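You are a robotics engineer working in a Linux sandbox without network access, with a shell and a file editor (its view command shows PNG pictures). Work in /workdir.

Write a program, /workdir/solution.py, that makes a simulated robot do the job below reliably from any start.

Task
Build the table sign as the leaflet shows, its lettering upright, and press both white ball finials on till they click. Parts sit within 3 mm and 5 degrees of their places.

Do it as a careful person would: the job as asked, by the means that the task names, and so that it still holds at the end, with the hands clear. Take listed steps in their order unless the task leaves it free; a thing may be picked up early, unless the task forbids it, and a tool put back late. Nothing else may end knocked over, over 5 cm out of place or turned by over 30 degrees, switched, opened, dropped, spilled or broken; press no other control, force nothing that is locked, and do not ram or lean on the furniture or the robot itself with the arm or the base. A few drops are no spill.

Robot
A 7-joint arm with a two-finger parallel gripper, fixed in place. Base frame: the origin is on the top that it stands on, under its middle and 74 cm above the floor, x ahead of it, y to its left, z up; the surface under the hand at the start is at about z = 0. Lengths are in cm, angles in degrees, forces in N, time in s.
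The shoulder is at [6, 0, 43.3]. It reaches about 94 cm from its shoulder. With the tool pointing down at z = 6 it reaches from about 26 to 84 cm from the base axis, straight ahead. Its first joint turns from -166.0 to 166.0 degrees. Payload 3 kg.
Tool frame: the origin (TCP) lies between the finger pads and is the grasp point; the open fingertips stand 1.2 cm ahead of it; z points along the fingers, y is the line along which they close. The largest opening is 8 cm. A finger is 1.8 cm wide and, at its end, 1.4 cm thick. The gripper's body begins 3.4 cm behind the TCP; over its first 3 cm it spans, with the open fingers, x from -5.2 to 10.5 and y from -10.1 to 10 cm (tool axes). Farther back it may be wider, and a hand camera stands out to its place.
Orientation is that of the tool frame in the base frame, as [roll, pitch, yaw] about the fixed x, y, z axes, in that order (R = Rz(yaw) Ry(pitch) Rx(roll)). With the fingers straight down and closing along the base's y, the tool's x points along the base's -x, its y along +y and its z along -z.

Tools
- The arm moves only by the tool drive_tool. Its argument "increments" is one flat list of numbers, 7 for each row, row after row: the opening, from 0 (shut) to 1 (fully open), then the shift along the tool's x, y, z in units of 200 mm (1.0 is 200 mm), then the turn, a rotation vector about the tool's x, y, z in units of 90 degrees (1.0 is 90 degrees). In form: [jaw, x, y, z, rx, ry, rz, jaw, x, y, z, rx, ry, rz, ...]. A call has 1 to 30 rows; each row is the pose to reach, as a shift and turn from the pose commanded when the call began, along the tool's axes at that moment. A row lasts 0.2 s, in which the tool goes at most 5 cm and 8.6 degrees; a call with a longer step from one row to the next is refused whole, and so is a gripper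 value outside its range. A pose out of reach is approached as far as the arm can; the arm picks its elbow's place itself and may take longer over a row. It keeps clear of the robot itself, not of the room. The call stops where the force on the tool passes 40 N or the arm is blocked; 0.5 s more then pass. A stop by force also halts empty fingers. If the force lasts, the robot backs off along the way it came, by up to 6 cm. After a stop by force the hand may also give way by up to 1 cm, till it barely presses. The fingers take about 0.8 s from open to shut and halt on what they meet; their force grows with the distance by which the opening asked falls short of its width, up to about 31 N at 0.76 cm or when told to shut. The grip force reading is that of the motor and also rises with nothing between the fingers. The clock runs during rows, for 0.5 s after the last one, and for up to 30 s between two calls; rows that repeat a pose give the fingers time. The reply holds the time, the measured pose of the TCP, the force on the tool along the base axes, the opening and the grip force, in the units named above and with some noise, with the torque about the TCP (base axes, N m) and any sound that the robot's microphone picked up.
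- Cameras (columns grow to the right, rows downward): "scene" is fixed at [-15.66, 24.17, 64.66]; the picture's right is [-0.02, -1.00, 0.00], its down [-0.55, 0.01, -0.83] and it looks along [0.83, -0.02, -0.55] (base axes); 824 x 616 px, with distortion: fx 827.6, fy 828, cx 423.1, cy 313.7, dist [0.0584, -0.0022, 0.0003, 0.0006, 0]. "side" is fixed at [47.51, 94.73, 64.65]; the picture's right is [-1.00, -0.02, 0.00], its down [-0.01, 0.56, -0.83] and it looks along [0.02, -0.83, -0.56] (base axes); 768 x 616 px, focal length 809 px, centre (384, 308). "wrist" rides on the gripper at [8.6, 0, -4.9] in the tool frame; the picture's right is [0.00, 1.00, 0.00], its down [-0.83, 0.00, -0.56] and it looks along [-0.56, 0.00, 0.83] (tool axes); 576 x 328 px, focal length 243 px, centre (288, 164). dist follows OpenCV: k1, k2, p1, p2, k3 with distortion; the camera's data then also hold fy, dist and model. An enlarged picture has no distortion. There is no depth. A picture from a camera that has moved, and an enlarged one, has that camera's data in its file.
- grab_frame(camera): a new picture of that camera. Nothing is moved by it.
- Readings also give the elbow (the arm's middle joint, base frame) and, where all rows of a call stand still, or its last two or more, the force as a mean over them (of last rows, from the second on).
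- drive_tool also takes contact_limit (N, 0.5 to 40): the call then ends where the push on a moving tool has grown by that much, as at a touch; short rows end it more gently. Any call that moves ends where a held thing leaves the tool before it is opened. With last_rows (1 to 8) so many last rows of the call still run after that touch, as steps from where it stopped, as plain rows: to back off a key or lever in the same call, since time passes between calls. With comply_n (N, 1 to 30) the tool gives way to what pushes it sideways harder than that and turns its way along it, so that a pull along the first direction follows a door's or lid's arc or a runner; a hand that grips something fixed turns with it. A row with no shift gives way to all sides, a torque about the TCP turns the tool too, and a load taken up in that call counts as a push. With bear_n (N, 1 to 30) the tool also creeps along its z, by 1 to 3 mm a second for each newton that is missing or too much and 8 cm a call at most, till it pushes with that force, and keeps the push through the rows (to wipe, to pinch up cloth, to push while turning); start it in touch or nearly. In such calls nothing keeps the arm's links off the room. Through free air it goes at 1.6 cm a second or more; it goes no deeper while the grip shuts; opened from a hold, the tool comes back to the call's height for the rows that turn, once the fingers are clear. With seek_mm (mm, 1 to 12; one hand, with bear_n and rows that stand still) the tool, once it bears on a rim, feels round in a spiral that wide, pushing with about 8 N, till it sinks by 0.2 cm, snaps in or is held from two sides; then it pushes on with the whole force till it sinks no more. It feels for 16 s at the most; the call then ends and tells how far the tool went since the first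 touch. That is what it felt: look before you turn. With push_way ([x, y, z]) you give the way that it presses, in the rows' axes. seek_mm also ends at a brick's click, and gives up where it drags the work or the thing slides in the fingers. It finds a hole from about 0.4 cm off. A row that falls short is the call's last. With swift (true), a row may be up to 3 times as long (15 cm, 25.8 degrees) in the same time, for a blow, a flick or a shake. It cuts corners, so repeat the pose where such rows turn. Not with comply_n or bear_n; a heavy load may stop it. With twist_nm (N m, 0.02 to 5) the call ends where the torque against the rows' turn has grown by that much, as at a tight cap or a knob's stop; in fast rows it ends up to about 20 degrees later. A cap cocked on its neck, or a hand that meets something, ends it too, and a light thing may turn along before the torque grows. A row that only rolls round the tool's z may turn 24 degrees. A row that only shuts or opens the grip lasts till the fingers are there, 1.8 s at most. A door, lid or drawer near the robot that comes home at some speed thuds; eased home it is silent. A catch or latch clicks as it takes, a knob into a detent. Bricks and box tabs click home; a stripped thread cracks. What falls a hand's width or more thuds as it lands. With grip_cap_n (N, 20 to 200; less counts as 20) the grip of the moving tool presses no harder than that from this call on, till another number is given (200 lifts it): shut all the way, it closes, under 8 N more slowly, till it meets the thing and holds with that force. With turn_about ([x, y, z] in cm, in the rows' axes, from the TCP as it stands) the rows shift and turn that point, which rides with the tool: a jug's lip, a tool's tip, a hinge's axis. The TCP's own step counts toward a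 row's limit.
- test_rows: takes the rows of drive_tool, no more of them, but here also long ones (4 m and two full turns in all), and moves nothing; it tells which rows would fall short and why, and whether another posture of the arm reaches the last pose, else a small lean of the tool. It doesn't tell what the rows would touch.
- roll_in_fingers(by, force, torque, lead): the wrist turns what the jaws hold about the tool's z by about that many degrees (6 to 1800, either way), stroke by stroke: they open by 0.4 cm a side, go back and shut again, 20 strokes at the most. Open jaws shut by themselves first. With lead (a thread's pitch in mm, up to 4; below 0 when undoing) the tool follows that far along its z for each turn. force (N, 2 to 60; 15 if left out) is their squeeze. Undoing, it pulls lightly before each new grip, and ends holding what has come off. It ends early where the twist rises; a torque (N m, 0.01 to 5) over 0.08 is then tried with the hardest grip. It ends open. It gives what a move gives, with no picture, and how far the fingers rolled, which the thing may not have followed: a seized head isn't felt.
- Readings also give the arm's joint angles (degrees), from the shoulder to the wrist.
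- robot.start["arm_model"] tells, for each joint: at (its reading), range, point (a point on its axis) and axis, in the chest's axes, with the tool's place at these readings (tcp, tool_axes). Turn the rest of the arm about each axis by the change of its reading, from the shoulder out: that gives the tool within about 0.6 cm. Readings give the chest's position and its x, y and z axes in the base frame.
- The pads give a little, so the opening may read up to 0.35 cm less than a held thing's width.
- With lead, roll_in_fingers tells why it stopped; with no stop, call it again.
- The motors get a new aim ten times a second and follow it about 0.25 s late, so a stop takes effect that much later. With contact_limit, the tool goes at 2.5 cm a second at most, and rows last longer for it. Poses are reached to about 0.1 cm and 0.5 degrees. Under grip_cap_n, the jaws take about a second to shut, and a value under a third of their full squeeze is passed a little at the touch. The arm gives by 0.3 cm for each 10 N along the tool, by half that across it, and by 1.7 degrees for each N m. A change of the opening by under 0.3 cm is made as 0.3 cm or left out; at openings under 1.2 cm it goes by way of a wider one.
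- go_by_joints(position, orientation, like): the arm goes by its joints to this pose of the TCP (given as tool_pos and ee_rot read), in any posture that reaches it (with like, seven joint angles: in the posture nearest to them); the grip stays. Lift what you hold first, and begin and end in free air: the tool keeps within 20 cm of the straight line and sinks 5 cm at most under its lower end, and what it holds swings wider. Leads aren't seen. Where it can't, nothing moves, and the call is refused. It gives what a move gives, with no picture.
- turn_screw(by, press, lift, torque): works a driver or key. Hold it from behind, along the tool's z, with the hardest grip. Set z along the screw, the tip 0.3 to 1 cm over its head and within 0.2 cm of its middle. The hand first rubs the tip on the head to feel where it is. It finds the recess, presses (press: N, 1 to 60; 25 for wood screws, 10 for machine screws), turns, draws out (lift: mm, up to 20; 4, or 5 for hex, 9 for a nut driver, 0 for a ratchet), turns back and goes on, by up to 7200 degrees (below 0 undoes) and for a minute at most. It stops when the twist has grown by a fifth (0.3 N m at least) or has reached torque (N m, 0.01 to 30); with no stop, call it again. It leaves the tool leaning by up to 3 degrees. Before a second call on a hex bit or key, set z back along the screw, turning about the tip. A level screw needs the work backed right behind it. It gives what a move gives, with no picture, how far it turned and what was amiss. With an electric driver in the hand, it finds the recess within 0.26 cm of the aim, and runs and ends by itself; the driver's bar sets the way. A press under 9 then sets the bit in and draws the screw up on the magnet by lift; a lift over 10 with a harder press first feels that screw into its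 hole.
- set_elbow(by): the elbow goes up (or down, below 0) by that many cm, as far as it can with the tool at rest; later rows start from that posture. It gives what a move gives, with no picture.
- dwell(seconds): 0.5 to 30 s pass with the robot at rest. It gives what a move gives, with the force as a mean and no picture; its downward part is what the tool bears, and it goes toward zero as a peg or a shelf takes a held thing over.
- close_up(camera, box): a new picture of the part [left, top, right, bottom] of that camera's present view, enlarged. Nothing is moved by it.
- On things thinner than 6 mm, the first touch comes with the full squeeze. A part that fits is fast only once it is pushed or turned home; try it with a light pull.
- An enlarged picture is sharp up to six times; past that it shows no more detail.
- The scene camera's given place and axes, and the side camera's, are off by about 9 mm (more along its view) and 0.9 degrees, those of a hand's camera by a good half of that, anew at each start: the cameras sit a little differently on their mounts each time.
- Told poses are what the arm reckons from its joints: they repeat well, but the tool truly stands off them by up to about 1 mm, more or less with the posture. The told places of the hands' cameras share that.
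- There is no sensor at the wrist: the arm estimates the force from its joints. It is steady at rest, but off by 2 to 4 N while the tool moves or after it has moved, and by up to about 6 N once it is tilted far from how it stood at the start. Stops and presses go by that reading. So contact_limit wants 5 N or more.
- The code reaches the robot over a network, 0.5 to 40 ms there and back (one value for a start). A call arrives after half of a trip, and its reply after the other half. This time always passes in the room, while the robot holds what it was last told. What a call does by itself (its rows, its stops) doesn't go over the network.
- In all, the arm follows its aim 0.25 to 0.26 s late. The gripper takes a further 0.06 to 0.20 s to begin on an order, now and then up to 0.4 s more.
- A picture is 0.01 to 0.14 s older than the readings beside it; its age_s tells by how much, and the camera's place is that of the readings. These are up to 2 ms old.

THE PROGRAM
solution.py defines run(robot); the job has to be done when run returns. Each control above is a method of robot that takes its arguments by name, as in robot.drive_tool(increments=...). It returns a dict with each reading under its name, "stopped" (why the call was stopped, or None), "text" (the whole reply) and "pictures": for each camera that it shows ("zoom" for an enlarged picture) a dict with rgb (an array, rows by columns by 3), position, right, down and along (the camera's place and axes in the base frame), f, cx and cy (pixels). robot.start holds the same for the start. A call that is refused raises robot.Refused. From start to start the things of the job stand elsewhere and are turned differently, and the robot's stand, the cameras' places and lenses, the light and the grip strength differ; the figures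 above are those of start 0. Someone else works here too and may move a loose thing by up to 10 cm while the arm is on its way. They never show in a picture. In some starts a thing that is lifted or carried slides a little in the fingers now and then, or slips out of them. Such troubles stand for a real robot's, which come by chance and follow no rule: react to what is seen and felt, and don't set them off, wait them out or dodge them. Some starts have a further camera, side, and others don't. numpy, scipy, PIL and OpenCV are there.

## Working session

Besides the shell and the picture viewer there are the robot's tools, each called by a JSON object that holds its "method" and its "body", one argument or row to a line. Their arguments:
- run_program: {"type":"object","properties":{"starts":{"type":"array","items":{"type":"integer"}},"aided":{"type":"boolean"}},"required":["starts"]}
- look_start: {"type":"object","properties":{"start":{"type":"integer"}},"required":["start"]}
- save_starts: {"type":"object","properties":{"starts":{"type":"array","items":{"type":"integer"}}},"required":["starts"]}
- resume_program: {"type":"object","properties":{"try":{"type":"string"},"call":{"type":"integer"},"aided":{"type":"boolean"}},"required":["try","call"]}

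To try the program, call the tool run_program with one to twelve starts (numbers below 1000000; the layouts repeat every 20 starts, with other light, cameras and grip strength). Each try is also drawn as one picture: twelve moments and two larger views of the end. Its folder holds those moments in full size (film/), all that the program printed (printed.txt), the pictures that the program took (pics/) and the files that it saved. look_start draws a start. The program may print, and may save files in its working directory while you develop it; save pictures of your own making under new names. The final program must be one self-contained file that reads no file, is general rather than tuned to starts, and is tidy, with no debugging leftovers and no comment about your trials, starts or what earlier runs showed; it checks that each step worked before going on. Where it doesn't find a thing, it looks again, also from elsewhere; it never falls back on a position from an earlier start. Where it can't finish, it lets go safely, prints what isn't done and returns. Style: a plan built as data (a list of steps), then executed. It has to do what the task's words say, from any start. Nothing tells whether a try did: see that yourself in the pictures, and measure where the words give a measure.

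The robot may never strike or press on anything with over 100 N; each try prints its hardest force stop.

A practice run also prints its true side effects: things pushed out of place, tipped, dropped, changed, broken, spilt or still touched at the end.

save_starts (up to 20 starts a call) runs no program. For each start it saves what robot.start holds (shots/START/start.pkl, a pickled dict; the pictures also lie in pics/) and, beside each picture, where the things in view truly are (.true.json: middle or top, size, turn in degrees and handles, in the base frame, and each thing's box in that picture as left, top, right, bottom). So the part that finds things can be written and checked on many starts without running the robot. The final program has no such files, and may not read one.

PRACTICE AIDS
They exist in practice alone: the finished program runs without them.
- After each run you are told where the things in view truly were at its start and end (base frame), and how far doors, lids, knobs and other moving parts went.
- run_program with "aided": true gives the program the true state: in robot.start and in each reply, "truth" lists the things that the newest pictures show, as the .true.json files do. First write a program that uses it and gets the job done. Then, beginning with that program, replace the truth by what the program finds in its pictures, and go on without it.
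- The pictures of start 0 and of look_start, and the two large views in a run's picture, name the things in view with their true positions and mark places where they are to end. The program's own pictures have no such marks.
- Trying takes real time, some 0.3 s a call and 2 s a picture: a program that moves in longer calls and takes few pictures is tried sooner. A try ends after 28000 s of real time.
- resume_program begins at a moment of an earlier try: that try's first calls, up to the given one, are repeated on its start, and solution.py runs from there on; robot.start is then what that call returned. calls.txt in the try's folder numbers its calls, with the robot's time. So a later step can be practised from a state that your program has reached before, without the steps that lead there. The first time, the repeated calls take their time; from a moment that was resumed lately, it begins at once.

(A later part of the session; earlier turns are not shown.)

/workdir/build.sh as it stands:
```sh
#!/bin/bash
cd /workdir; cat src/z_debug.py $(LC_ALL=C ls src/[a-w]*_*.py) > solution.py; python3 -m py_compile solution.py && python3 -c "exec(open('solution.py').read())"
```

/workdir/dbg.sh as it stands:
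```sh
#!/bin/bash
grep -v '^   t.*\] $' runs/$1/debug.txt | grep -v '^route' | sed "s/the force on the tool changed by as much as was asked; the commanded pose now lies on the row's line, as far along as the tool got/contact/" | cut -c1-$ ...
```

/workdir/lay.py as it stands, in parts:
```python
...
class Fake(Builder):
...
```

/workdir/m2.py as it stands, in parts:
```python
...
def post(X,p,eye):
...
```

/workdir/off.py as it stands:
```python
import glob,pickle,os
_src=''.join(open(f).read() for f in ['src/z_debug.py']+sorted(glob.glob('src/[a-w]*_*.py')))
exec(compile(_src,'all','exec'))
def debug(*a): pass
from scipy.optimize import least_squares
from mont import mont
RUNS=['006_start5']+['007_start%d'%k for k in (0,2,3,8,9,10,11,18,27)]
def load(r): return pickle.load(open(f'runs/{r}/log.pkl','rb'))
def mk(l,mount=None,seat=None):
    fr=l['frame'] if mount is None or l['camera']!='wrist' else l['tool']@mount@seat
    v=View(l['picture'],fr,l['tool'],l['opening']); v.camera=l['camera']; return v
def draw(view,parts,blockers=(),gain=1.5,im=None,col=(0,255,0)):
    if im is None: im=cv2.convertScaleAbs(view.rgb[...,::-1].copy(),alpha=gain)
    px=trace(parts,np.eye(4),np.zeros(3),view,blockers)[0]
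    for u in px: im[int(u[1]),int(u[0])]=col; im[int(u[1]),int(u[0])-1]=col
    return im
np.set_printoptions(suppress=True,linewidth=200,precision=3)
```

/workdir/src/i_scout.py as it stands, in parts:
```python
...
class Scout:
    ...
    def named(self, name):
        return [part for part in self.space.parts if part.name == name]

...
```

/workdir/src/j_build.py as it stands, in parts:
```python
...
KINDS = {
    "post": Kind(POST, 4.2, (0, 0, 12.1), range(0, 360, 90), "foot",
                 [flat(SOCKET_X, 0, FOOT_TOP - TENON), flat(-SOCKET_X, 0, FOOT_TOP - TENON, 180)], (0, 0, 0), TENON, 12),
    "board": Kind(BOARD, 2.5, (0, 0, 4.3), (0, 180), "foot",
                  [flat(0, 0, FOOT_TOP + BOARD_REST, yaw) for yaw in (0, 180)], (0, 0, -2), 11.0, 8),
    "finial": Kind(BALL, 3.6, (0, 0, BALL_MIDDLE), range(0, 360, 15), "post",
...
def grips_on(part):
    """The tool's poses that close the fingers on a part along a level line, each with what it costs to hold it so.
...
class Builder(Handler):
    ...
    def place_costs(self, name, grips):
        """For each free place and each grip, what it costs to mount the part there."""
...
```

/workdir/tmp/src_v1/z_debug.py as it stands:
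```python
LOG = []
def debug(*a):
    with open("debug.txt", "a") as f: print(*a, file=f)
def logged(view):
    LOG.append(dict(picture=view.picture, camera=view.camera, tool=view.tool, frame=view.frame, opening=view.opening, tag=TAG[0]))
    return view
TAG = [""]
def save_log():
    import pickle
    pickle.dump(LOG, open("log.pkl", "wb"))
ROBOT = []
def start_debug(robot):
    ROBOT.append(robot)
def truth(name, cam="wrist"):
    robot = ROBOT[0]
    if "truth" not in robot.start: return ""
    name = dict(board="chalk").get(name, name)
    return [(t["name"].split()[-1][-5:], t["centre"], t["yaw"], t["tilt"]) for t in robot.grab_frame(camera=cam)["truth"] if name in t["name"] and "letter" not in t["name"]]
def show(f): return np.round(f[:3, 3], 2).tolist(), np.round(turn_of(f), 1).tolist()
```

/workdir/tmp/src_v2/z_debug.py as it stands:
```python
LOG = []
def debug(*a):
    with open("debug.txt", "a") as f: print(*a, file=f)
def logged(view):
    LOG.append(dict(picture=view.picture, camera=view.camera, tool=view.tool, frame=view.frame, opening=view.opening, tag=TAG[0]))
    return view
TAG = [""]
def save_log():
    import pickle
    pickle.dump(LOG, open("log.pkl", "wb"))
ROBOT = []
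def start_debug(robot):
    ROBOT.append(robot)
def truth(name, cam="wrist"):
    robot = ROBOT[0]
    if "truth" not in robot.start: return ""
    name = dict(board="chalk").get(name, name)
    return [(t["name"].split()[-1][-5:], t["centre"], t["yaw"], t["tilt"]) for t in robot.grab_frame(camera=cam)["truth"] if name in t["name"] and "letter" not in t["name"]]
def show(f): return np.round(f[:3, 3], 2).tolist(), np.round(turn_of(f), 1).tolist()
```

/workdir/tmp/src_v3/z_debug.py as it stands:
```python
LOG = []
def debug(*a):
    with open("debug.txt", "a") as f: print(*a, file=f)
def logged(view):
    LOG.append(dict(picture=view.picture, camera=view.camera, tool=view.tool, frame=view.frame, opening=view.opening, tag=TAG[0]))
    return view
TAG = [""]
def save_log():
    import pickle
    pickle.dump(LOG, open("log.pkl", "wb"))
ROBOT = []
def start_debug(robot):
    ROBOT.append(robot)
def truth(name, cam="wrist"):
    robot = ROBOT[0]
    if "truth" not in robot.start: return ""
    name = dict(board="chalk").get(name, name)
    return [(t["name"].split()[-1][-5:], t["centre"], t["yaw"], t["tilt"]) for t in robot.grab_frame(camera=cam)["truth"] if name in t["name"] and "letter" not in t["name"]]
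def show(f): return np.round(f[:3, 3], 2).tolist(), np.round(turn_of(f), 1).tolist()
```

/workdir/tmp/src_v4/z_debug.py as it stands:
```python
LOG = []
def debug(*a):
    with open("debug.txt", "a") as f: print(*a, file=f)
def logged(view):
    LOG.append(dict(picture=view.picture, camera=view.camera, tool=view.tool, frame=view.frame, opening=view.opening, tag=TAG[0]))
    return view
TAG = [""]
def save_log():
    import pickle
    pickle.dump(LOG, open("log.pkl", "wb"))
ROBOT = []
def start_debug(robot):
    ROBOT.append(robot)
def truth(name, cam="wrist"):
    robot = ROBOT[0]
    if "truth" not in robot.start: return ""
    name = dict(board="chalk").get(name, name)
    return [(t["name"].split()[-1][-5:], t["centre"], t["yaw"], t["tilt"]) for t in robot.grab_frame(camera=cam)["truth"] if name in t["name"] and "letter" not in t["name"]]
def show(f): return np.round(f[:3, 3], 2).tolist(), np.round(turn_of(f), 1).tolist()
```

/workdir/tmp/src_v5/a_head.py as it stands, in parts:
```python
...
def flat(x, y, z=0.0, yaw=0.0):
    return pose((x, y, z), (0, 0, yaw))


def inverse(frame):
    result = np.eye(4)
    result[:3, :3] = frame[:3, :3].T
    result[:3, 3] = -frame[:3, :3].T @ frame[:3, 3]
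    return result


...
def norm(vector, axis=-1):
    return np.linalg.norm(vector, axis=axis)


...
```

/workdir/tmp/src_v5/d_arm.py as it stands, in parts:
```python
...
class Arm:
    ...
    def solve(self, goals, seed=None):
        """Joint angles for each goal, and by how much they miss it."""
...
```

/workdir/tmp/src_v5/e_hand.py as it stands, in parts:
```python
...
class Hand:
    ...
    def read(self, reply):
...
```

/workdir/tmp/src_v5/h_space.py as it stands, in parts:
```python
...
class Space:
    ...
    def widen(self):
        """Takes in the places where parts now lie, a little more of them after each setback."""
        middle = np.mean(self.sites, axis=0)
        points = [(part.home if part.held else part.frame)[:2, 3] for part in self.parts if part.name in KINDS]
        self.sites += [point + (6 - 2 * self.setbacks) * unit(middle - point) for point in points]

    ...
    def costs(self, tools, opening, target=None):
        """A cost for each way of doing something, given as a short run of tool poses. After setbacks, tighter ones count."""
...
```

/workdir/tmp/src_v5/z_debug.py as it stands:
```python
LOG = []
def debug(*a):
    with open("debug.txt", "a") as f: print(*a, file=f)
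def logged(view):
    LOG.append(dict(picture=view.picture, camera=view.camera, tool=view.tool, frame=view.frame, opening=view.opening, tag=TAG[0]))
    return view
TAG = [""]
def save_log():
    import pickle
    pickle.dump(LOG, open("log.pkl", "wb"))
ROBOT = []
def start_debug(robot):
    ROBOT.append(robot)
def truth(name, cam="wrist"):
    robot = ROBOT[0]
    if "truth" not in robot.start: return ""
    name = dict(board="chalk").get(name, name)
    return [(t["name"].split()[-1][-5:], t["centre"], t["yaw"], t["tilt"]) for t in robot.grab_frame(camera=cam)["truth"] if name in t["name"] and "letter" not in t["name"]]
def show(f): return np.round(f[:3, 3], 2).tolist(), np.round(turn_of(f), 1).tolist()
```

```bash
cd /workdir; ls -d runs/02[3-7]*; cat y4.py | head -40; for r in 023 024 025 026 027; do for d in runs/${r}_*; do echo "## $d"; grep -v "^fit\|^route\|^   t" $d/debug.txt | cut -c1-200 | tail -9; done; done
```

```text
runs/023_start5
runs/024_start5
runs/025_start8
runs/026_start5
runs/027_start5

def pinch(up, quarter, side, alpha, beta=28, t0=5.0, c0=0.2, depth=0.8):
    q = pose(turn=(0, 90 * quarter, 0))[:3, :3]
    c = q @ (np.array([np.cos(np.radians(beta)), 0, -np.sin(np.radians(beta))]) * (side, 1, 1))
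    t = q @ (np.array([np.sin(np.radians(beta)), 0, np.cos(np.radians(beta))]) * (side, 1, 1))
    n = np.array([0, up, 0.0]); a = np.radians(alpha)
    z = -np.cos(a) * n - np.sin(a) * t; x = np.cos(a) * t - np.sin(a) * n
    g = np.eye(4); g[:3, :3] = np.array([x, np.cross(z, x), z]).T
    g[:3, 3] = c0 * c + t0 * t + 0.9 * x - (1.2 - depth) * z
    return g

def relocate(b, board):
    t = truth("board", "scene") or truth("board")
    board.frame = pose((t[0][1][0], t[0][1][1], 0.18)) @ flat(0, 0, 0, t[0][2] + 103) @ pose(turn=(-75.1, -59.5, 59.2))
def run(robot):
    b = restore(robot); hand = b.hand
    board = Part("board", BOARD, np.eye(4))
    b.space.parts.append(board); b.missing = []
    for alpha, beta, t0, c0, lift in VARS:
        relocate(b, board)
        ways = []
        for quarter, side in itertools.product(range(4), (-1, 1)):
            g = pinch(np.sign(board.frame[2, 1]), quarter, side, alpha, beta, t0, c0, 0.1)
            tool = board.frame @ g
            cost = b.space.costs([[raised(tool, 6), raised(tool, 0.3)]], 8, board)[0]
            ways.append((cost - 1000 * (cost > 1000) + 3 * norm((2 * board.frame - tool)[:2, 3] - (16, 42)), (quarter, side), g))
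        debug("ways", [(round(w[0]), w[1]) for w in ways])
        g = min(ways, key=lambda w: w[0])[2]
        hand.set_opening(8)
        b.travel(raised(board.frame @ g, 6))
        b.measure([board], b.pictures(board), (0.2, 0.2, 0.02, 0.1, 0.1, 1), 0.45)
        goal = board.frame @ g
        hand.go(raised(goal, 1.0)); hand.rest(); hand.go(raised(goal, 1.0))
        hand.feel(raised(goal, -0.6), 0.1, 5); hand.rest()
        hand.go(raised(hand.aim, lift)); hand.rest()
        hand.set_opening(0); r = robot.dwell(seconds=1.0); hand.rest()
        debug("W", alpha, beta, t0, round(hand.tool[2, 3], 2), hand.opening, r["gripper_force"], r["contact_force"], truth("board"))
        b.eyes.whole()
        if hand.opening > 1:
            for up in (0.5, 1, 2, 3, 4, 4):
## runs/023_start5
ways [(1006, -1), (1016, 1)]
touch at 1.25
lift 0.5 0.0 [('board', [24.0, 47.9, 0.4], -101.0, 88)]
lift 2 0.0 [('board', [24.0, 48.1, 0.2], -103.0, 90)]
lift 8 0.0 [('board', [24.0, 48.1, 0.2], -103.0, 90)]
later 0.0 [('board', [24.0, 48.1, 0.2], -103.0, 90)]
tilt 0 0.0 ([16.54, 44.47, 26.84], [19.6, -154.0, 4.0]) [('board', [24.0, 48.1, 0.2], -103.0, 90)]
tilt 1 0.0 ([16.55, 44.47, 26.81], [16.6, -129.1, 7.5]) [('board', [24.0, 48.1, 0.2], -103.0, 90)]
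tilt 2 0.0 ([16.52, 44.42, 26.87], [13.6, -104.6, 9.7]) [('board', [24.0, 48.1, 0.2], -103.0, 90)]
## runs/024_start5
W 7.6 7.6 0.1 [-0.6, -0.4, -0.9] [('board', [22.3, 46.1, 0.2], -103.0, 90)]
W 7.25 7.3 0.1 [-0.7, -0.5, -1.1] [('board', [22.3, 46.1, 0.2], -104.0, 90)]
W 6.9 6.88 0.1 [-0.6, -0.4, -0.9] [('board', [22.9, 46.5, 0.2], -104.0, 90)]
W 6.55 6.58 0.1 [-0.5, -0.5, -0.9] [('board', [22.9, 46.5, 0.2], -104.0, 90)]
W 6.2 6.18 0.0 [-0.7, -0.5, -0.9] [('board', [22.9, 46.6, 0.2], -104.0, 90)]
W 5.85 5.88 0.0 [-0.7, -0.6, -0.8] [('board', [23.0, 46.7, 0.2], -105.0, 90)]
W 5.5 5.48 0.1 [-0.7, -0.5, -0.9] [('board', [23.0, 46.8, 0.2], -106.0, 90)]
W 5.0 4.98 0.0 [-0.6, -0.7, -1.0] [('board', [23.1, 46.9, 0.2], -107.0, 90)]
W 4.5 4.48 0.1 [-0.8, -0.5, -1.0] [('board', [23.1, 47.1, 0.2], -108.0, 90)]
## runs/025_start8
W 7.25 7.28 0.2 [-0.2, -1.5, 7.0] [('board', [33.2, -4.4, 3.2], 168.0, 90)]
W 6.9 6.84 20.3 [1.0, 0.0, -1.0] [('board', [33.2, -4.4, 3.2], 168.0, 90)]
W 6.55 6.84 20.3 [1.0, -0.1, -0.8] [('board', [33.2, -4.4, 3.2], 168.0, 90)]
W 6.2 6.84 20.6 [0.9, -0.2, -0.8] [('board', [33.2, -4.4, 3.2], 168.0, 90)]
W 0 6.84 20.3 [1.0, -0.2, -0.7] [('board', [33.2, -4.4, 3.2], 168.0, 90)]
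lift 0.5 6.8 [('board', [33.2, -4.3, 3.3], 168.0, 88)]
lift 2 0.0 [('board', [32.9, -4.0, 3.2], 173.0, 90)]
lift 8 0.0 [('board', [32.9, -4.0, 3.2], 173.0, 90)]
later 0.0 [('board', [32.9, -4.0, 3.2], 173.0, 90)]
## runs/026_start5
W 0 28 5.35 4.1 0.0 19.1 [0.3, -0.6, -0.9] [('board', [22.3, 46.1, 0.2], -103.0, 90)]
ways [(53, (0, -1)), (44, (0, 1)), (36, (1, -1)), (524, (1, 1)), (18, (2, -1)), (31, (2, 1)), (39, (3, -1)), (49, (3, 1))]
W 0 22 5.2 1.26 0.0 21.2 [-0.3, -1.7, -0.2] [('board', [19.8, 46.2, 0.2], -121.0, 90)]
ways [(46, (0, -1)), (44, (0, 1)), (542, (1, -1)), (14, (1, 1)), (20, (2, -1)), (37, (2, 1)), (40, (3, -1)), (40, (3, 1))]
W 0 34 4.9 1.24 0.0 20.9 [1.5, -2.4, 0.7] [('board', [17.0, 46.1, 0.2], -124.0, 90)]
ways [(68, (0, -1)), (20, (0, 1)), (539, (1, -1)), (21, (1, 1)), (530, (2, -1)), (46, (2, 1)), (50, (3, -1)), (75, (3, 1))]
W 10 28 5.2 6.96 0.0 20.5 [0.3, -1.6, 1.2] [('board', [17.0, 46.1, 0.2], -124.0, 90)]
ways [(44, (0, -1)), (549, (0, 1)), (549, (1, -1)), (23, (1, 1)), (23, (2, -1)), (38, (2, 1)), (38, (3, -1)), (44, (3, 1))]
W 0 45 5.3 1.24 0.0 20.7 [0.2, -0.8, -0.1] [('board', [15.0, 44.7, 0.2], -112.0, 90)]
## runs/027_start5
wall [-0.01893601 13.09989334  0.21514512] [('board', [23.4, 46.0, 0.2], -106.0, 90)]
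arc 12 True [ 0.02350762 12.81507543  2.95880329] 13.152211802945475 [('board', [23.5, 46.0, 1.6], -106.0, 78)]
arc 30 True [ 0.02816585 10.87489184  6.79156991] 12.82141545833047 [('board', [23.1, 45.8, 0.2], -104.0, 90)]
arc 45 False [0.02524614 5.91495033 9.43168148] 11.132980419116976 [('board', [23.1, 45.8, 0.2], -104.0, 90)]
on [0.03246261 6.95523382 8.81891289] [('board', [23.1, 45.8, 0.2], -104.0, 90)]
on [-6.43639564e-03  5.57007177e+00  9.19533114e+00] [('board', [23.1, 45.8, 0.2], -104.0, 90)]
on [-0.01376838  4.2249285   9.4917153 ] [('board', [23.1, 45.8, 0.2], -104.0, 90)]
shut 0.0 [('board', [23.1, 45.8, 0.2], -104.0, 90)]
up 0.0 [('board', [23.1, 45.8, 0.2], -104.0, 90)]
```

```bash
cd /workdir; ./build.sh
```

```text
(no output)
```

{"method": "run_program", "body": {
  "starts": [521,522,523,524,527,528,530,532,533,536,537,538]
}}

```text
start 521: the program ran to its end; ended at 448 s after 305 calls; force stops 0; side effects: none; picture: runs/038_start521/film.png
truly, at the start (base frame, cm): terrazzo sign foot middle [54.4, 24.3, 1.6], turned 127.0 degrees; grooved post middle [62.1, 40.4, 8.0], turned -45.0 degrees; grooved post middle [66.6, 35.9, 8.0], turned -45.0 degrees; treats chalkboard middle [45.6, 6.7, 7.2], turned -135.0 degrees; white ball finial middle [45.1, 19.5, 1.1], turned -17.0 degrees; white ball finial middle [33.4, 29.9, 1.1], turned -69.0 degrees; yellow letter block middle [19.8, 0.7, 1.5], turned -45.0 degrees; pink letter block middle [24.3, -4.5, 1.5], turned -135.0 degrees
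truly, at the end (base frame, cm): terrazzo sign foot middle [54.4, 24.3, 1.6], turned 127.0 degrees; grooved post middle [50.4, 29.7, 8.7], turned 127.0 degrees; grooved post middle [58.5, 19.0, 8.7], turned -53.0 degrees; treats chalkboard middle [54.5, 24.4, 9.2], turned -53.0 degrees; white ball finial middle [58.8, 18.6, 16.1], turned 112.0 degrees; white ball finial middle [50.1, 30.1, 16.1], turned 172.0 degrees; leaflet middle [74.9, 8.2, 13.3], turned -139.0 degrees
The sign is built.

start 522: the program ran to its end; ended at 714 s after 474 calls; force stops 0; side effects: none; picture: runs/038_start522/film.png
truly, at the start (base frame, cm): terrazzo sign foot middle [42.1, -17.1, 1.6], turned -22.0 degrees; grooved post middle [57.5, -20.3, 8.0], turned -90.0 degrees; grooved post middle [57.5, -26.7, 8.0], turned -90.0 degrees; treats chalkboard middle [22.0, -32.5, 7.2], turned 180.0 degrees; white ball finial middle [10.9, -29.5, 1.1], turned 143.0 degrees; white ball finial middle [26.5, -10.5, 1.1], turned 149.0 degrees; leaflet middle [54.9, -50.4, 13.3], turned -170.0 degrees
truly, at the end (base frame, cm): terrazzo sign foot middle [42.1, -17.1, 1.6], turned -22.0 degrees; grooved post middle [35.9, -14.6, 8.7], turned 158.0 degrees; grooved post middle [48.2, -19.6, 8.7], turned -23.0 degrees; treats chalkboard middle [42.0, -17.0, 9.2], turned 158.0 degrees; white ball finial middle [35.4, -14.4, 16.1], turned 172.0 degrees; white ball finial middle [48.7, -19.8, 16.1], turned 157.0 degrees
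Setback while trying to put the first finial on: the finial is not where it was seen.
The sign is built.

start 523: the program ran to its end; ended at 441 s after 292 calls; force stops 0; side effects: none; picture: runs/038_start523/film.png
truly, at the start (base frame, cm): terrazzo sign foot middle [30.7, 64.5, 1.6], turned 93.0 degrees; grooved post middle [15.3, 67.5, 8.0], turned 0.0 degrees; grooved post middle [21.7, 67.5, 8.0], turned 0.0 degrees; treats chalkboard middle [27.5, 32.0, 7.2], turned -90.0 degrees; white ball finial middle [14.3, 40.9, 1.1], turned -5.0 degrees; white ball finial middle [22.1, 47.6, 1.1], turned -110.0 degrees
truly, at the end (base frame, cm): terrazzo sign foot middle [30.7, 64.5, 1.6], turned 93.0 degrees; grooved post middle [31.1, 57.9, 8.7], turned -87.0 degrees; grooved post middle [30.4, 71.2, 8.7], turned 92.0 degrees; treats chalkboard middle [30.7, 64.5, 9.2], turned -87.0 degrees; white ball finial middle [30.3, 71.7, 16.1], turned 169.0 degrees; white ball finial middle [31.1, 57.4, 16.1], turned -103.0 degrees; leaflet middle [49.3, 66.7, 13.3], turned -92.0 degrees
The sign is built.

start 524: the program ran to its end; ended at 447 s after 302 calls; force stops 0; side effects: none; picture: runs/038_start524/film.png
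truly, at the start (base frame, cm): terrazzo sign foot middle [41.5, 29.4, 1.6], turned 120.0 degrees; grooved post middle [69.2, 40.4, 8.0], turned -45.0 degrees; grooved post middle [73.7, 35.9, 8.0], turned -45.0 degrees; treats chalkboard middle [52.7, 6.7, 7.2], turned -135.0 degrees; white ball finial middle [68.1, 33.2, 1.1], turned -8.0 degrees; white ball finial middle [44.6, 7.3, 1.1], turned -81.0 degrees; pink letter block middle [31.3, -4.5, 1.5], turned -135.0 degrees; yellow letter block middle [26.9, 0.7, 1.5], turned -45.0 degrees; red letter block middle [27.4, -9.0, 1.5], turned 45.0 degrees; purple letter block middle [22.8, -4.1, 1.5], turned -135.0 degrees
truly, at the end (base frame, cm): terrazzo sign foot middle [41.5, 29.4, 1.6], turned 120.0 degrees; grooved post middle [38.2, 35.2, 8.7], turned 120.0 degrees; grooved post middle [44.9, 23.6, 8.7], turned -60.0 degrees; treats chalkboard middle [41.6, 29.3, 9.2], turned -60.0 degrees; white ball finial middle [38.0, 35.6, 16.1], turned -94.0 degrees; white ball finial middle [45.1, 23.2, 16.1], turned 73.0 degrees
The sign is built.

start 527: the program ran to its end; ended at 454 s after 298 calls; force stops 0; side effects: none; picture: runs/038_start527/film.png
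truly, at the start (base frame, cm): terrazzo sign foot middle [23.8, -61.1, 1.6], turned 30.0 degrees; grooved post middle [36.9, -65.6, 8.0], turned -135.0 degrees; grooved post middle [32.4, -70.2, 8.0], turned -135.0 degrees; treats chalkboard middle [3.2, -49.2, 7.2], turned 135.0 degrees; white ball finial middle [6.0, -28.6, 1.1], turned 75.0 degrees; white ball finial middle [32.5, -45.0, 1.1], turned 171.0 degrees; leaflet middle [6.4, -83.3, 13.3], turned 135.0 degrees
truly, at the end (base frame, cm): terrazzo sign foot middle [23.8, -61.2, 1.6], turned 30.0 degrees; grooved post middle [29.5, -57.8, 8.7], turned 30.0 degrees; grooved post middle [18.0, -64.6, 8.7], turned -150.0 degrees; treats chalkboard middle [23.7, -61.2, 9.2], turned -149.0 degrees; white ball finial middle [17.6, -64.8, 16.1], turned -134.0 degrees; white ball finial middle [29.9, -57.5, 16.1], turned 77.0 degrees; leaflet middle [6.4, -83.3, 13.3], turned 135.0 degrees
The sign is built.

start 528: the program ran to its end; ended at 481 s after 328 calls; force stops 0; side effects: none; picture: runs/038_start528/film.png
truly, at the start (base frame, cm): terrazzo sign foot middle [35.6, 17.5, 1.6], turned 82.0 degrees; grooved post middle [51.5, 29.8, 8.0], turned -45.0 degrees; grooved post middle [56.0, 25.3, 8.0], turned -45.0 degrees; treats chalkboard middle [35.0, -3.9, 7.2], turned -135.0 degrees; white ball finial middle [34.1, -11.5, 1.1], turned -89.0 degrees; white ball finial middle [27.2, -1.5, 1.1], turned -21.0 degrees; leaflet middle [65.9, 10.0, 13.3], turned -149.0 degrees; pink letter block middle [13.6, -15.1, 1.5], turned -135.0 degrees
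truly, at the end (base frame, cm): terrazzo sign foot middle [35.6, 17.5, 1.6], turned 82.0 degrees; grooved post middle [34.6, 10.9, 8.7], turned -99.0 degrees; grooved post middle [36.6, 24.1, 8.7], turned 82.0 degrees; treats chalkboard middle [35.6, 17.5, 9.2], turned -99.0 degrees; white ball finial middle [34.6, 10.4, 16.1], turned 22.0 degrees; white ball finial middle [36.7, 24.6, 16.1], turned 66.0 degrees; leaflet middle [65.9, 10.0, 13.3], turned -149.0 degrees
The sign is built.

start 530: the program ran to its end; ended at 473 s after 303 calls; force stops 0; side effects: none; picture: runs/038_start530/film.png
truly, at the start (base frame, cm): terrazzo sign foot middle [10.1, 40.0, 1.6], turned 2.0 degrees; grooved post middle [15.3, 62.5, 8.0], turned 0.0 degrees; grooved post middle [21.7, 62.5, 8.0], turned 0.0 degrees; treats chalkboard middle [27.5, 27.0, 7.2], turned -90.0 degrees; white ball finial middle [39.4, 32.0, 1.1], turned 172.0 degrees; white ball finial middle [12.3, 58.2, 1.1], turned 10.0 degrees; leaflet middle [44.2, 58.9, 13.3], turned -90.0 degrees
truly, at the end (base frame, cm): terrazzo sign foot middle [10.1, 40.0, 1.6], turned 2.0 degrees; grooved post middle [16.8, 40.2, 8.7], turned 2.0 degrees; grooved post middle [3.5, 39.8, 8.7], turned -178.0 degrees; treats chalkboard middle [10.2, 40.0, 9.2], turned -178.0 degrees; white ball finial middle [3.0, 39.8, 16.1], turned 47.0 degrees; white ball finial middle [17.3, 40.2, 16.1], turned -43.0 degrees
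The sign is built.

start 532: the program ran to its end; ended at 481 s after 303 calls; force stops 0; side effects: none; picture: runs/038_start532/film.png
truly, at the start (base frame, cm): terrazzo sign foot middle [8.1, 58.8, 1.6], turned 175.0 degrees; grooved post middle [15.3, 72.5, 8.0], turned 0.0 degrees; grooved post middle [21.7, 72.5, 8.0], turned 0.0 degrees; treats chalkboard middle [27.5, 37.0, 7.2], turned -90.0 degrees; white ball finial middle [38.3, 27.7, 1.1], turned -143.0 degrees; white ball finial middle [28.4, 64.8, 1.1], turned -31.0 degrees; yellow letter block middle [13.5, 14.5, 1.5], turned 0.0 degrees
truly, at the end (base frame, cm): terrazzo sign foot middle [8.1, 58.8, 1.6], turned 175.0 degrees; grooved post middle [1.5, 59.4, 8.7], turned 175.0 degrees; grooved post middle [14.8, 58.3, 8.7], turned -5.0 degrees; treats chalkboard middle [8.2, 58.8, 9.2], turned -4.0 degrees; white ball finial middle [1.0, 59.4, 16.1], turned -172.0 degrees; white ball finial middle [15.3, 58.3, 16.1], turned 144.0 degrees
The sign is built.

start 533: the program ran to its end; ended at 446 s after 295 calls; force stops 0; side effects: none; picture: runs/038_start533/film.png
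truly, at the start (base frame, cm): terrazzo sign foot middle [20.3, 46.2, 1.6], turned 81.0 degrees; grooved post middle [15.3, 72.5, 8.0], turned 0.0 degrees; grooved post middle [21.7, 72.5, 8.0], turned 0.0 degrees; treats chalkboard middle [27.5, 37.0, 7.2], turned -90.0 degrees; white ball finial middle [21.3, 67.1, 1.1], turned 154.0 degrees; white ball finial middle [6.2, 55.1, 1.1], turned -136.0 degrees
truly, at the end (base frame, cm): terrazzo sign foot middle [20.3, 46.2, 1.6], turned 81.0 degrees; grooved post middle [19.3, 39.6, 8.7], turned -99.0 degrees; grooved post middle [21.4, 52.8, 8.7], turned 81.0 degrees; treats chalkboard middle [20.4, 46.3, 9.2], turned 81.0 degrees; white ball finial middle [21.4, 53.3, 16.1], turned 149.0 degrees; white ball finial middle [19.2, 39.1, 16.1], turned -174.0 degrees
The sign is built.

start 536: the program ran to its end; ended at 576 s after 347 calls; force stops 0; side effects: none; picture: runs/038_start536/film.png
truly, at the start (base frame, cm): terrazzo sign foot middle [25.0, 56.7, 1.6], turned -158.0 degrees; grooved post middle [15.3, 72.5, 8.0], turned 0.0 degrees; grooved post middle [21.7, 72.5, 8.0], turned 0.0 degrees; treats chalkboard middle [27.5, 37.0, 7.2], turned -90.0 degrees; white ball finial middle [4.5, 61.0, 1.1], turned 61.0 degrees; white ball finial middle [10.1, 46.5, 1.1], turned -44.0 degrees; pink letter block middle [20.3, 14.0, 1.5], turned -90.0 degrees; yellow letter block middle [13.5, 14.5, 1.5], turned 0.0 degrees; leaflet middle [49.5, 65.5, 13.3], turned -94.0 degrees; red letter block middle [20.7, 8.0, 1.5], turned 90.0 degrees
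truly, at the end (base frame, cm): terrazzo sign foot middle [25.0, 56.7, 1.6], turned -158.0 degrees; grooved post middle [-1.2, 37.4, 7.3], turned 90.0 degrees; grooved post middle [18.8, 54.2, 8.7], turned -158.0 degrees; treats chalkboard middle [27.5, 37.0, 7.2], turned -90.0 degrees; white ball finial middle [4.5, 61.0, 1.1], turned 61.0 degrees; white ball finial middle [10.1, 46.5, 1.1], turned -44.0 degrees
Setback while trying to stand the second post in the foot: the post has slid far in the fingers.
Setback while trying to stand the second post in the foot: the post does not come up.
Setback while trying to stand the second post in the foot: the post is not in the fingers.
Setback while trying to stand the second post in the foot: the post is not in the fingers.
Setback while trying to stand the second post in the foot: the hand has no room to take and mount the post.
Setback while trying to stand the second post in the foot: the hand has no room to take and mount the post.
Setback while trying to stand the second post in the foot: the hand has no room to take and mount the post.
Setback while trying to stand the second post in the foot: the hand has no room to take and mount the post.
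Setback while trying to stand the second post in the foot: the hand has no room to take and mount the post.
Setback while trying to stand the second post in the foot: the hand has no room to take and mount the post.
Not done: stand the second post in the foot; slide the board down the grooves; put the first finial on; have the first finial click home; put the second finial on; have the second finial click home; check the finished sign.

start 537: the program ran to its end; ended at 563 s after 348 calls; force stops 0; side effects: none; picture: runs/038_start537/film.png
truly, at the start (base frame, cm): terrazzo sign foot middle [3.2, 58.8, 1.6], turned 86.0 degrees; grooved post middle [15.3, 72.5, 8.0], turned 0.0 degrees; grooved post middle [21.7, 72.5, 8.0], turned 0.0 degrees; treats chalkboard middle [27.5, 37.0, 7.2], turned -90.0 degrees; white ball finial middle [19.7, 40.2, 1.1], turned 32.0 degrees; white ball finial middle [13.5, 56.0, 1.1], turned 158.0 degrees; pink letter block middle [20.3, 14.0, 1.5], turned -90.0 degrees; red letter block middle [20.7, 8.0, 1.5], turned 90.0 degrees; yellow letter block middle [13.5, 14.5, 1.5], turned 0.0 degrees; leaflet middle [49.4, -6.0, 13.3], turned -90.0 degrees; black keeper frame middle [26.0, -6.0, 1.5], turned -90.0 degrees
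truly, at the end (base frame, cm): terrazzo sign foot middle [3.2, 58.8, 1.6], turned 86.0 degrees; grooved post middle [2.7, 52.1, 8.7], turned -93.0 degrees; grooved post middle [3.6, 65.4, 8.7], turned 85.0 degrees; treats chalkboard middle [3.2, 58.9, 9.2], turned -94.0 degrees; white ball finial middle [3.7, 65.9, 16.1], turned -31.0 degrees; white ball finial middle [2.6, 51.6, 16.1], turned -141.0 degrees
Setback while trying to put the second finial on: the finial is not where it was seen.
The sign is built.

start 538: the program ran to its end; ended at 459 s after 293 calls; force stops 0; side effects: none; picture: runs/038_start538/film.png
truly, at the start (base frame, cm): terrazzo sign foot middle [14.0, 51.0, 1.6], turned 19.0 degrees; grooved post middle [15.3, 67.5, 8.0], turned 0.0 degrees; grooved post middle [21.7, 67.5, 8.0], turned 0.0 degrees; treats chalkboard middle [27.5, 32.0, 7.2], turned -90.0 degrees; white ball finial middle [16.7, 37.9, 1.1], turned -175.0 degrees; white ball finial middle [21.1, 38.6, 1.1], turned 81.0 degrees; leaflet middle [39.5, 69.9, 13.3], turned -82.0 degrees; pink letter block middle [20.3, 9.0, 1.5], turned -90.0 degrees; yellow letter block middle [13.5, 9.5, 1.5], turned 0.0 degrees
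truly, at the end (base frame, cm): terrazzo sign foot middle [14.0, 51.0, 1.6], turned 19.0 degrees; grooved post middle [7.7, 48.9, 8.7], turned -160.0 degrees; grooved post middle [20.4, 53.3, 8.7], turned 19.0 degrees; treats chalkboard middle [14.2, 51.1, 9.2], turned -161.0 degrees; white ball finial middle [7.2, 48.7, 16.1], turned -178.0 degrees; white ball finial middle [21.1, 53.5, 16.1], turned -55.0 degrees; leaflet middle [39.5, 69.9, 13.3], turned -82.0 degrees
The sign is built.
```

```bash
cd /workdir; ./dbg.sh 038_start536 190 | awk '/===== stand the second/{f=1} f' | grep -v "^TRUTH\|^fit \['post'\]  q" | head -32
```

```text
===== stand the second post in the foot 
best grip post 4.0 ([0.0, 0.0, 12.1], [-0.0, -180.0, -0.0])
fit ['post'] held q 0.89 [-0.03 -0.01  1.86] [ 0.1 -0.5  0. ] -> ([15.41, 72.56, 3.76], [0.1, -0.5, 0.1]) n351 L32
TROUBLE the post has slid far in the fingers  
EXAMINED post q 0.89 [15.4  72.51  8.07] lean 0 [(0, 354)] 
best grip post 7.3 ([0.0, 0.0, 12.1], [0.0, 180.0, 0.0])
   t 256.4 p [15.41, 72.5, 17.94] F [0.1, -2.5, 1.0] w 0.43 q [89, 51, -8, 79, 8, 50, 78] ['stopped in row 5: the held thing left the tool; the commanded pose is now the measured one']
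TROUBLE the post does not come up  
   t 257.7 p [15.42, 72.46, 19.7] F [-0.5, -0.5, -1.7] w 0.0 q [89, 49, -8, 80, 8, 52, 79] ['stopped in row 1: the held thing left the tool; the commanded pose is now the measured one']
TROUBLE the post is not in the fingers  
EXAMINED post q 0.07 [15.57 74.34  7.32] lean 1 [(1, -323)] 
EXAMINED post q 0.92 [ 6.86 70.97  2.18] lean 100 [(80, 353), (100, 478), (100, 535)] 
free spot [-4. 49.  0.] 11.04821008009461 1.0
set aside 6 pick slant 20 handle 12.0 put slant 80 lean 100 -> 0
   t 422.6 p [3.3, 67.98, 6.68] F [0.2, 0.6, -1.6] w 0.0 q [107, 55, -15, 98, -16, 19, 75] ['stopped in row 5: the held thing left the tool; the commanded pose is now the measured one']
TROUBLE the post is not in the fingers  
EXAMINED post q 0.91 [ 7.4  70.69  2.25] lean 100 [(100, 564)] 
free spot [-1. 37.  0.] 13.454920062797342 1.0
set aside 19 pick slant 30 handle 12.0 put slant 70 lean 100 -> 0
fit ['post'] held q 0.99 [-0.07 -0.06  0.18] [ 0.  -1.  -0.3] -> ([12.52, 75.68, 8.24], [37.8, -93.9, 32.3]) n174 L53
BY JOINTS [  64.   43.   36.  109.   -7.  104. -159.] [  97.   41.    0.  108.    7.  100. -176.]
   t 505.4 p [-1.27, 37.54, 12.15] F [0.9, 0.3, -1.4] w 1.77 q [93, 49, 4, 104, 4, 96, -174] ["stopped in row 21: contact"]
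EXAMINED post q 0.84 [-1.23 37.43  7.33] lean 0 [(0, 349)] 
best grip post 529.7 ([0.0, -0.0, 12.1], [-116.4, 116.4, 20.5])
TROUBLE the hand has no room to take and mount the post  
best grip post 523.2 ([0.0, -0.0, 12.1], [122.0, -122.0, 10.7])
TROUBLE the hand has no room to take and mount the post  
best grip post 525.4 ([0.0, -0.0, 12.1], [-0.0, -170.0, -0.0])
TROUBLE the hand has no room to take and mount the post  
best grip post 525.5 ([0.0, -0.0, 12.1], [-0.0, -170.0, -0.0])
TROUBLE the hand has no room to take and mount the post  
best grip post 530.0 ([0.0, -0.0, 12.1], [-0.0, -170.0, -0.0])
```

```bash
cd /workdir; ./dbg.sh 038_start538 170 | awk '/===== slide/{f=1} f' | grep -v "^TRUTH\|held" | cut -c1-150
```

```text
===== slide the board down the grooves 
best grip board 5.6 ([0.0, 0.0, 4.3], [-0.0, -170.0, -0.0])
fit ['board']  q 0.85 [-0.05 -0.02 -0.  ] [ 0.  0. -0.] -> ([27.44, 31.86, 7.2], [-0.0, 0.0, 90.0]) n256 L42
fit ['foot', 'post', 'post']  q 0.92 [ 0.03 -0.02  0.01] [-0.  0.  0.] -> ([13.97, 50.86, 0.04], [-0.0, 0.0, 19.0]) n267 L51
fit ['foot', 'post', 'post']  q 0.93 [0.   0.04 0.  ] [-0.  0. -0.] -> ([13.98, 50.91, 0.04], [-0.0, 0.0, 19.0]) n255 L56
lower to 11.6 free True left [-0.03 -0.02 11.55] [-0.2  0.3  0.1]
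lower to 11.25 free True left [ 0.   -0.04 11.27] [-0.2  0.3  0.1]
lower to 10.5 free True left [ 0.05  0.   10.48] [-0.2  0.3  0.1]
lower to 9.0 free True left [ 0.03 -0.02  8.99] [-0.2  0.3  0.1]
lower to 7.5 free True left [-0.06  0.02  7.45] [-0.2  0.3  0.1]
lower to 6.0 free True left [-0.01  0.02  6.09] [-0.2  0.3  0.1]
lower to 4.5 free True left [ 0.02 -0.06  4.46] [-0.2  0.3  0.1]
lower to 3.0 free True left [-0.06  0.07  3.03] [-0.2  0.3  0.1]
lower to 1.5 free True left [ 0.05 -0.06  1.48] [-0.2  0.3  0.1]
   t 265.4 p [13.96, 50.94, 13.52] F [-0.4, -0.2, 1.0] w 0.29 q [79, 28, 2, 129, 14, 27, 48] ["stopped in row 8: contact"]
lower to -0.8 free False left [ 0.02  0.02 -0.15] [-0.1  0.3  0.1]
   t 267.1 p [14.01, 51.03, 13.46] F [0.1, -0.6, -0.1] w 0.29 q [78, 28, 2, 129, 14, 28, 48] ["stopped in row 6: contact"]
lower to -1.6461951760063442 free False left [ 0.04  0.09 -0.21] [-0.2  0.6  0.1]
fit ['board']  q 0.84 [ 0.06  0.01 -0.  ] [0.  0.  0.3] -> ([14.03, 50.91, 9.24], [-0.0, 0.0, 19.3]) n186 L57
===== put the first finial on 
best grip finial 6.9 ([0.0, -0.0, 1.69], [41.5, -155.1, 7.3])
fit ['finial']  q 0.90 [-0.1  -0.   -0.01] [ 0. -0. -0.] -> ([16.63, 37.8, -0.01], [-0.0, -0.0, 0.0]) n56 L58
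fit ['foot', 'post', 'post', 'board']  q 0.86 [-0.03 -0.01  0.  ] [-0.  0.  0.] -> ([13.95, 50.89, 0.05], [-0.0, 0.0, 19.0]) n264 L61
fit ['foot', 'post', 'post', 'board']  q 0.91 [-0.02 -0.02 -0.01] [-0.  -0.   0.1] -> ([13.93, 50.88, 0.04], [-0.0, 0.0, 19.2]) n250 L63
fit ['post']  q 0.98 [ 0.07  0.04 -0.01] [-0.  -0.  -0.1] -> ([7.69, 48.73, 1.36], [-0.0, -0.0, -160.8]) n66 L64
lower to 1.6 free True left [-0.03  0.01  1.61] [ 0.1  0.1 -0. ]
lower to 1.25 free True left [-0.03  0.01  1.28] [ 0.1  0.1 -0. ]
   t 321.9 p [7.28, 48.65, 16.85] F [-0.8, 0.7, 0.0] w 2.2 q [78, 22, 7, 132, 27, 37, 42] ["stopped in row 6: contact"]
lower to -0.8 free False left [-0.01  0.06  0.12] [ 0.1  0.1 -0. ]
   t 325.6 p [7.4, 48.75, 16.22] F [-1.3, -1.5, 21.6] w 2.18 q [78, 23, 7, 132, 26, 37, 42] ['heard: snap']
lower to -1.375453260579782 free True left [ 0.12  0.16 -0.51] [ 0.2 -0.2 -0.1]
fit ['finial']  q 0.94 [ 0.01  0.05 -0.05] [ 0. -0. -0.] -> ([7.23, 48.61, 14.9], [-0.0, -0.0, -10.8]) n56 L65
===== have the first finial click home 
===== put the second finial on 
best grip finial 6.7 ([0.0, -0.0, 1.69], [166.5, -44.6, 29.4])
fit ['finial']  q 0.92 [-0.01 -0.05 -0.  ] [0. 0. 0.] -> ([21.14, 38.47, -0.01], [-0.0, 0.0, 0.0]) n56 L66
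fit ['foot', 'post', 'post', 'board', 'finial']  q 0.74 [0.27 0.18 0.  ] [-0.  -0.  -0.3] -> ([14.2, 51.06, 0.04], [-0.0, 0.0, 18.9]) n509 L69
fit ['foot', 'post', 'post', 'board', 'finial']  q 0.73 [0.03 0.03 0.  ] [-0.  -0.  -0.1] -> ([14.24, 51.09, 0.04], [-0.0, -0.0, 18.8]) n362 L71
fit ['post']  q 0.90 [0.21 0.08 0.01] [-0.  0.  0.] -> ([20.72, 53.27, 1.31], [-0.0, 0.0, 18.8]) n75 L72
lower to 1.6 free True left [-0.   -0.    1.63] [-0.3  0.3 -0.1]
lower to 1.25 free True left [0.02 0.04 1.2 ] [-0.3  0.3 -0.1]
   t 382.0 p [21.19, 53.52, 16.83] F [-0.8, 0.0, 2.2] w 2.18 q [69, 31, 2, 115, 21, 48, 36] ["stopped in row 7: contact"]
lower to -0.8 free False left [-0.03  0.08  0.15] [-0.3  0.3 -0.1]
   t 385.7 p [21.42, 53.57, 16.24] F [-0.4, -1.6, 20.5] w 2.18 q [69, 32, 2, 115, 21, 47, 35] ['heard: snap']
lower to -1.3470550819723908 free True left [ 0.2   0.14 -0.44] [-0.5  0.7 -0.1]
fit ['finial']  q 0.91 [-0.09 -0.03  0.01] [-0.  0.  0.] -> ([21.1, 53.41, 14.92], [-0.0, -0.0, -131.2]) n56 L73
===== have the second finial click home 
===== check the finished sign 
BY JOINTS [  47.   25.   37.  109.  -18.   58. -168.] [  81.   21.    0.  109.    0.   56. -179.]
fit ['foot', 'post', 'post', 'board', 'finial', 'finial']  q 0.62 [-0.22 -0.14 -0.02] [-0.  0.  0.] -> ([14.01, 50.95, 0.02], [-0.0, 0.0, 18.8]) n894 
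fit ['foot', 'post', 'post', 'board', 'finial', 'finial']  q 0.65 [-0.26 -0.22 -0.  ] [ 0. -0.  0.] -> ([13.98, 50.87, 0.04], [-0.0, -0.0, 18.8]) n894
fit ['foot', 'post', 'post', 'board', 'finial', 'finial']  q 0.72 [-0.26 -0.21  0.01] [ 0.  0. -0.] -> ([13.97, 50.88, 0.04], [-0.0, 0.0, 18.8]) n824 
fit ['foot']  q 0.94 [-0.02  0.05 -0.02] [ 1.3 -0.2  0.2] -> ([14.21, 51.14, 0.02], [1.2, -0.4, 19.0]) n362 L76
fit ['post']  q 0.74 [0.   0.03 0.01] [ 0.3 -0.2 -0.7] -> ([7.99, 49.02, 1.37], [0.4, 0.4, -161.8]) n567 L76
fit ['post']  q 0.75 [-0.23 -0.12  0.12] [-0.6  1.1  0.1] -> ([20.48, 53.15, 1.43], [-0.4, 1.2, 18.9]) n509 L76
fit ['board']  q 0.83 [ 0.15  0.1  -0.06] [ 0.2  0.2 -0.2] -> ([14.45, 51.2, 9.18], [0.3, 0.2, 18.9]) n829 L76
fit ['finial']  q 0.82 [0.15 0.08 0.11] [0.1 0.1 0. ] -> ([21.25, 53.49, 15.03], [-0.1, 0.1, -131.2]) n181 L76
fit ['finial']  q 0.78 [-0.08 -0.13  0.07] [-0.  -0.  -0.1] -> ([7.44, 48.74, 14.98], [-0.0, -0.0, -11.2]) n167 L76
===== end 
```

```bash
cd /workdir; cat > tmp/t2.py <<'E'
exec(open('lay.py').read())
b=Fake('runs/038_start536')
foot=b.named('foot')[0]
P=b.named('post'); s=min(KINDS['post'].seats,key=lambda s:norm((foot.frame@s)[:2,3]-(18.8,54.2))); P[0].frame=foot.frame@s; P[0].mounted=True
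print([show(x.frame) for x in b.named('leaflet')])
P[1].frame=flat(-1.23,37.43,0,90)
b.space.widen()
G=list(grips_on(P[1])); T=[g[0] for g in G]
take=b.space.costs(list(map(b.space.descent,T)),4.2,P[1]); grips=[inverse(P[1].frame)@t for t in T]
mount=b.place_costs('post',grips)[1].min(0)
for g,t,m,tt in zip(grips,take,mount,T):
    if m<100: print(g[:3,0].round(2),round(t),round(m),b.arm.solve([tt])[0].round())
E
python3 tmp/t2.py; cat > tmp/drift.py <<'E'
import glob,re,ast,numpy as np,sys
out=[]
for d in sorted(sum((glob.glob(f'runs/{p}_start*') for p in sys.argv[1:]),[])):
    fin=False;yaw=0;prev=None;row=[]
    for l in open(d+'/debug.txt'):
        if l.startswith('===== '): fin='finial on' in l
        if l.startswith("fit ['foot'"): foot=ast.literal_eval(l[l.index('-> ')+3:l.rindex(' n')])
        if l.startswith("fit ['post']  q") and fin: post=ast.literal_eval(l[l.index('-> ')+3:l.rindex(' n')])
        m=re.match(r'lower to ([-\d.]+) free (\w+) left \[(.*?)\]',l)
        if m and fin and float(m[1])<-0.85:
            u=np.subtract(post[0],foot[0])[:2]; r=np.linalg.norm(u); u/=r
            left=np.array(m[3].split(),float); row.append('r %.2f out %+.2f side %+.2f z %+.2f'%(r,left[:2]@u,left[0]*u[1]-left[1]*u[0],left[2]))
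    print(d[5:],*row,sep=' | ')
E
python3 tmp/drift.py 036 038
```

```text
[([49.59, 65.61, -0.0], [-0.0, -0.0, -93.5])]
[0.94 0.   0.34] 1032 3 [[  69.   24.   22.  145. -136.   11.  -48.]]
[0.87 0.   0.5 ] 1079 2 [[  68.   23.   26.  149. -153.   22.  -28.]]
[0.77 0.   0.64] 1062 5 [[  69.   22.   28.  154. -161.   36.  -18.]]
[-0.98  0.   -0.17] 1008 3 [[ 65.  25.  22. 148. -99.   8.  92.]]
[-1.  0.  0.] 1007 0 [[101.  18.  -0. 155.   0.   8.  11.]]
036_start222
036_start432 | r 6.65 out -0.10 side -0.31 z -0.45 | r 6.58 out +0.01 side +0.29 z -0.37
036_start457 | r 6.65 out -0.31 side +0.00 z -0.35 | r 6.64 out +0.28 side -0.12 z -0.41
036_start500
036_start502 | r 6.68 out -0.12 side -0.03 z -0.95 | r 6.55 out +0.10 side +0.04 z -0.92
036_start505 | r 6.67 out -0.19 side +0.18 z -0.35 | r 6.63 out +0.16 side -0.18 z -0.43
036_start506 | r 6.62 out +0.25 side -0.15 z -0.45 | r 6.63 out -0.35 side +0.15 z -0.17
036_start509 | r 6.66 out +0.27 side +0.20 z -0.34 | r 6.66 out -0.12 side -0.05 z -0.86
036_start511 | r 6.60 out -0.29 side -0.07 z -0.13 | r 6.72 out +0.17 side +0.00 z -0.32
036_start514 | r 6.58 out +0.11 side -0.16 z -0.69 | r 6.61 out -0.11 side +0.14 z -0.89
036_start515 | r 6.64 out +0.08 side -0.24 z -0.38 | r 6.66 out +0.15 side +0.21 z -0.44
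036_start519 | r 6.68 out +0.30 side +0.14 z -0.28 | r 6.70 out -0.05 side -0.09 z -0.02
038_start521 | r 6.66 out -0.01 side +0.05 z -0.62 | r 6.60 out +0.05 side -0.33 z -0.44
038_start522 | r 6.57 out +0.30 side -0.00 z -0.50 | r 6.61 out -0.08 side -0.02 z -0.88
038_start523 | r 6.64 out -0.25 side -0.09 z -0.31 | r 6.60 out +0.18 side +0.06 z -0.28
038_start524 | r 6.60 out +0.14 side +0.36 z -0.19 | r 6.65 out -0.05 side -0.29 z -0.26
038_start527 | r 6.61 out -0.03 side +0.21 z -0.36 | r 6.64 out +0.02 side -0.35 z -0.41
038_start528 | r 6.61 out -0.04 side -0.05 z -0.41 | r 6.62 out +0.25 side +0.14 z -0.38
038_start530 | r 6.61 out +0.14 side -0.05 z -0.88 | r 6.68 out +0.07 side +0.13 z -0.94
038_start532 | r 6.70 out -0.09 side -0.27 z -0.19 | r 6.60 out +0.10 side +0.18 z -0.28
038_start533 | r 6.69 out -0.14 side -0.06 z -0.92 | r 6.72 out +0.35 side +0.02 z -0.31
038_start536
038_start537 | r 6.76 out -0.32 side +0.06 z -0.36 | r 6.65 out +0.26 side -0.02 z -0.28
038_start538 | r 6.60 out -0.17 side +0.11 z -0.51 | r 6.84 out +0.23 side -0.07 z -0.44
```

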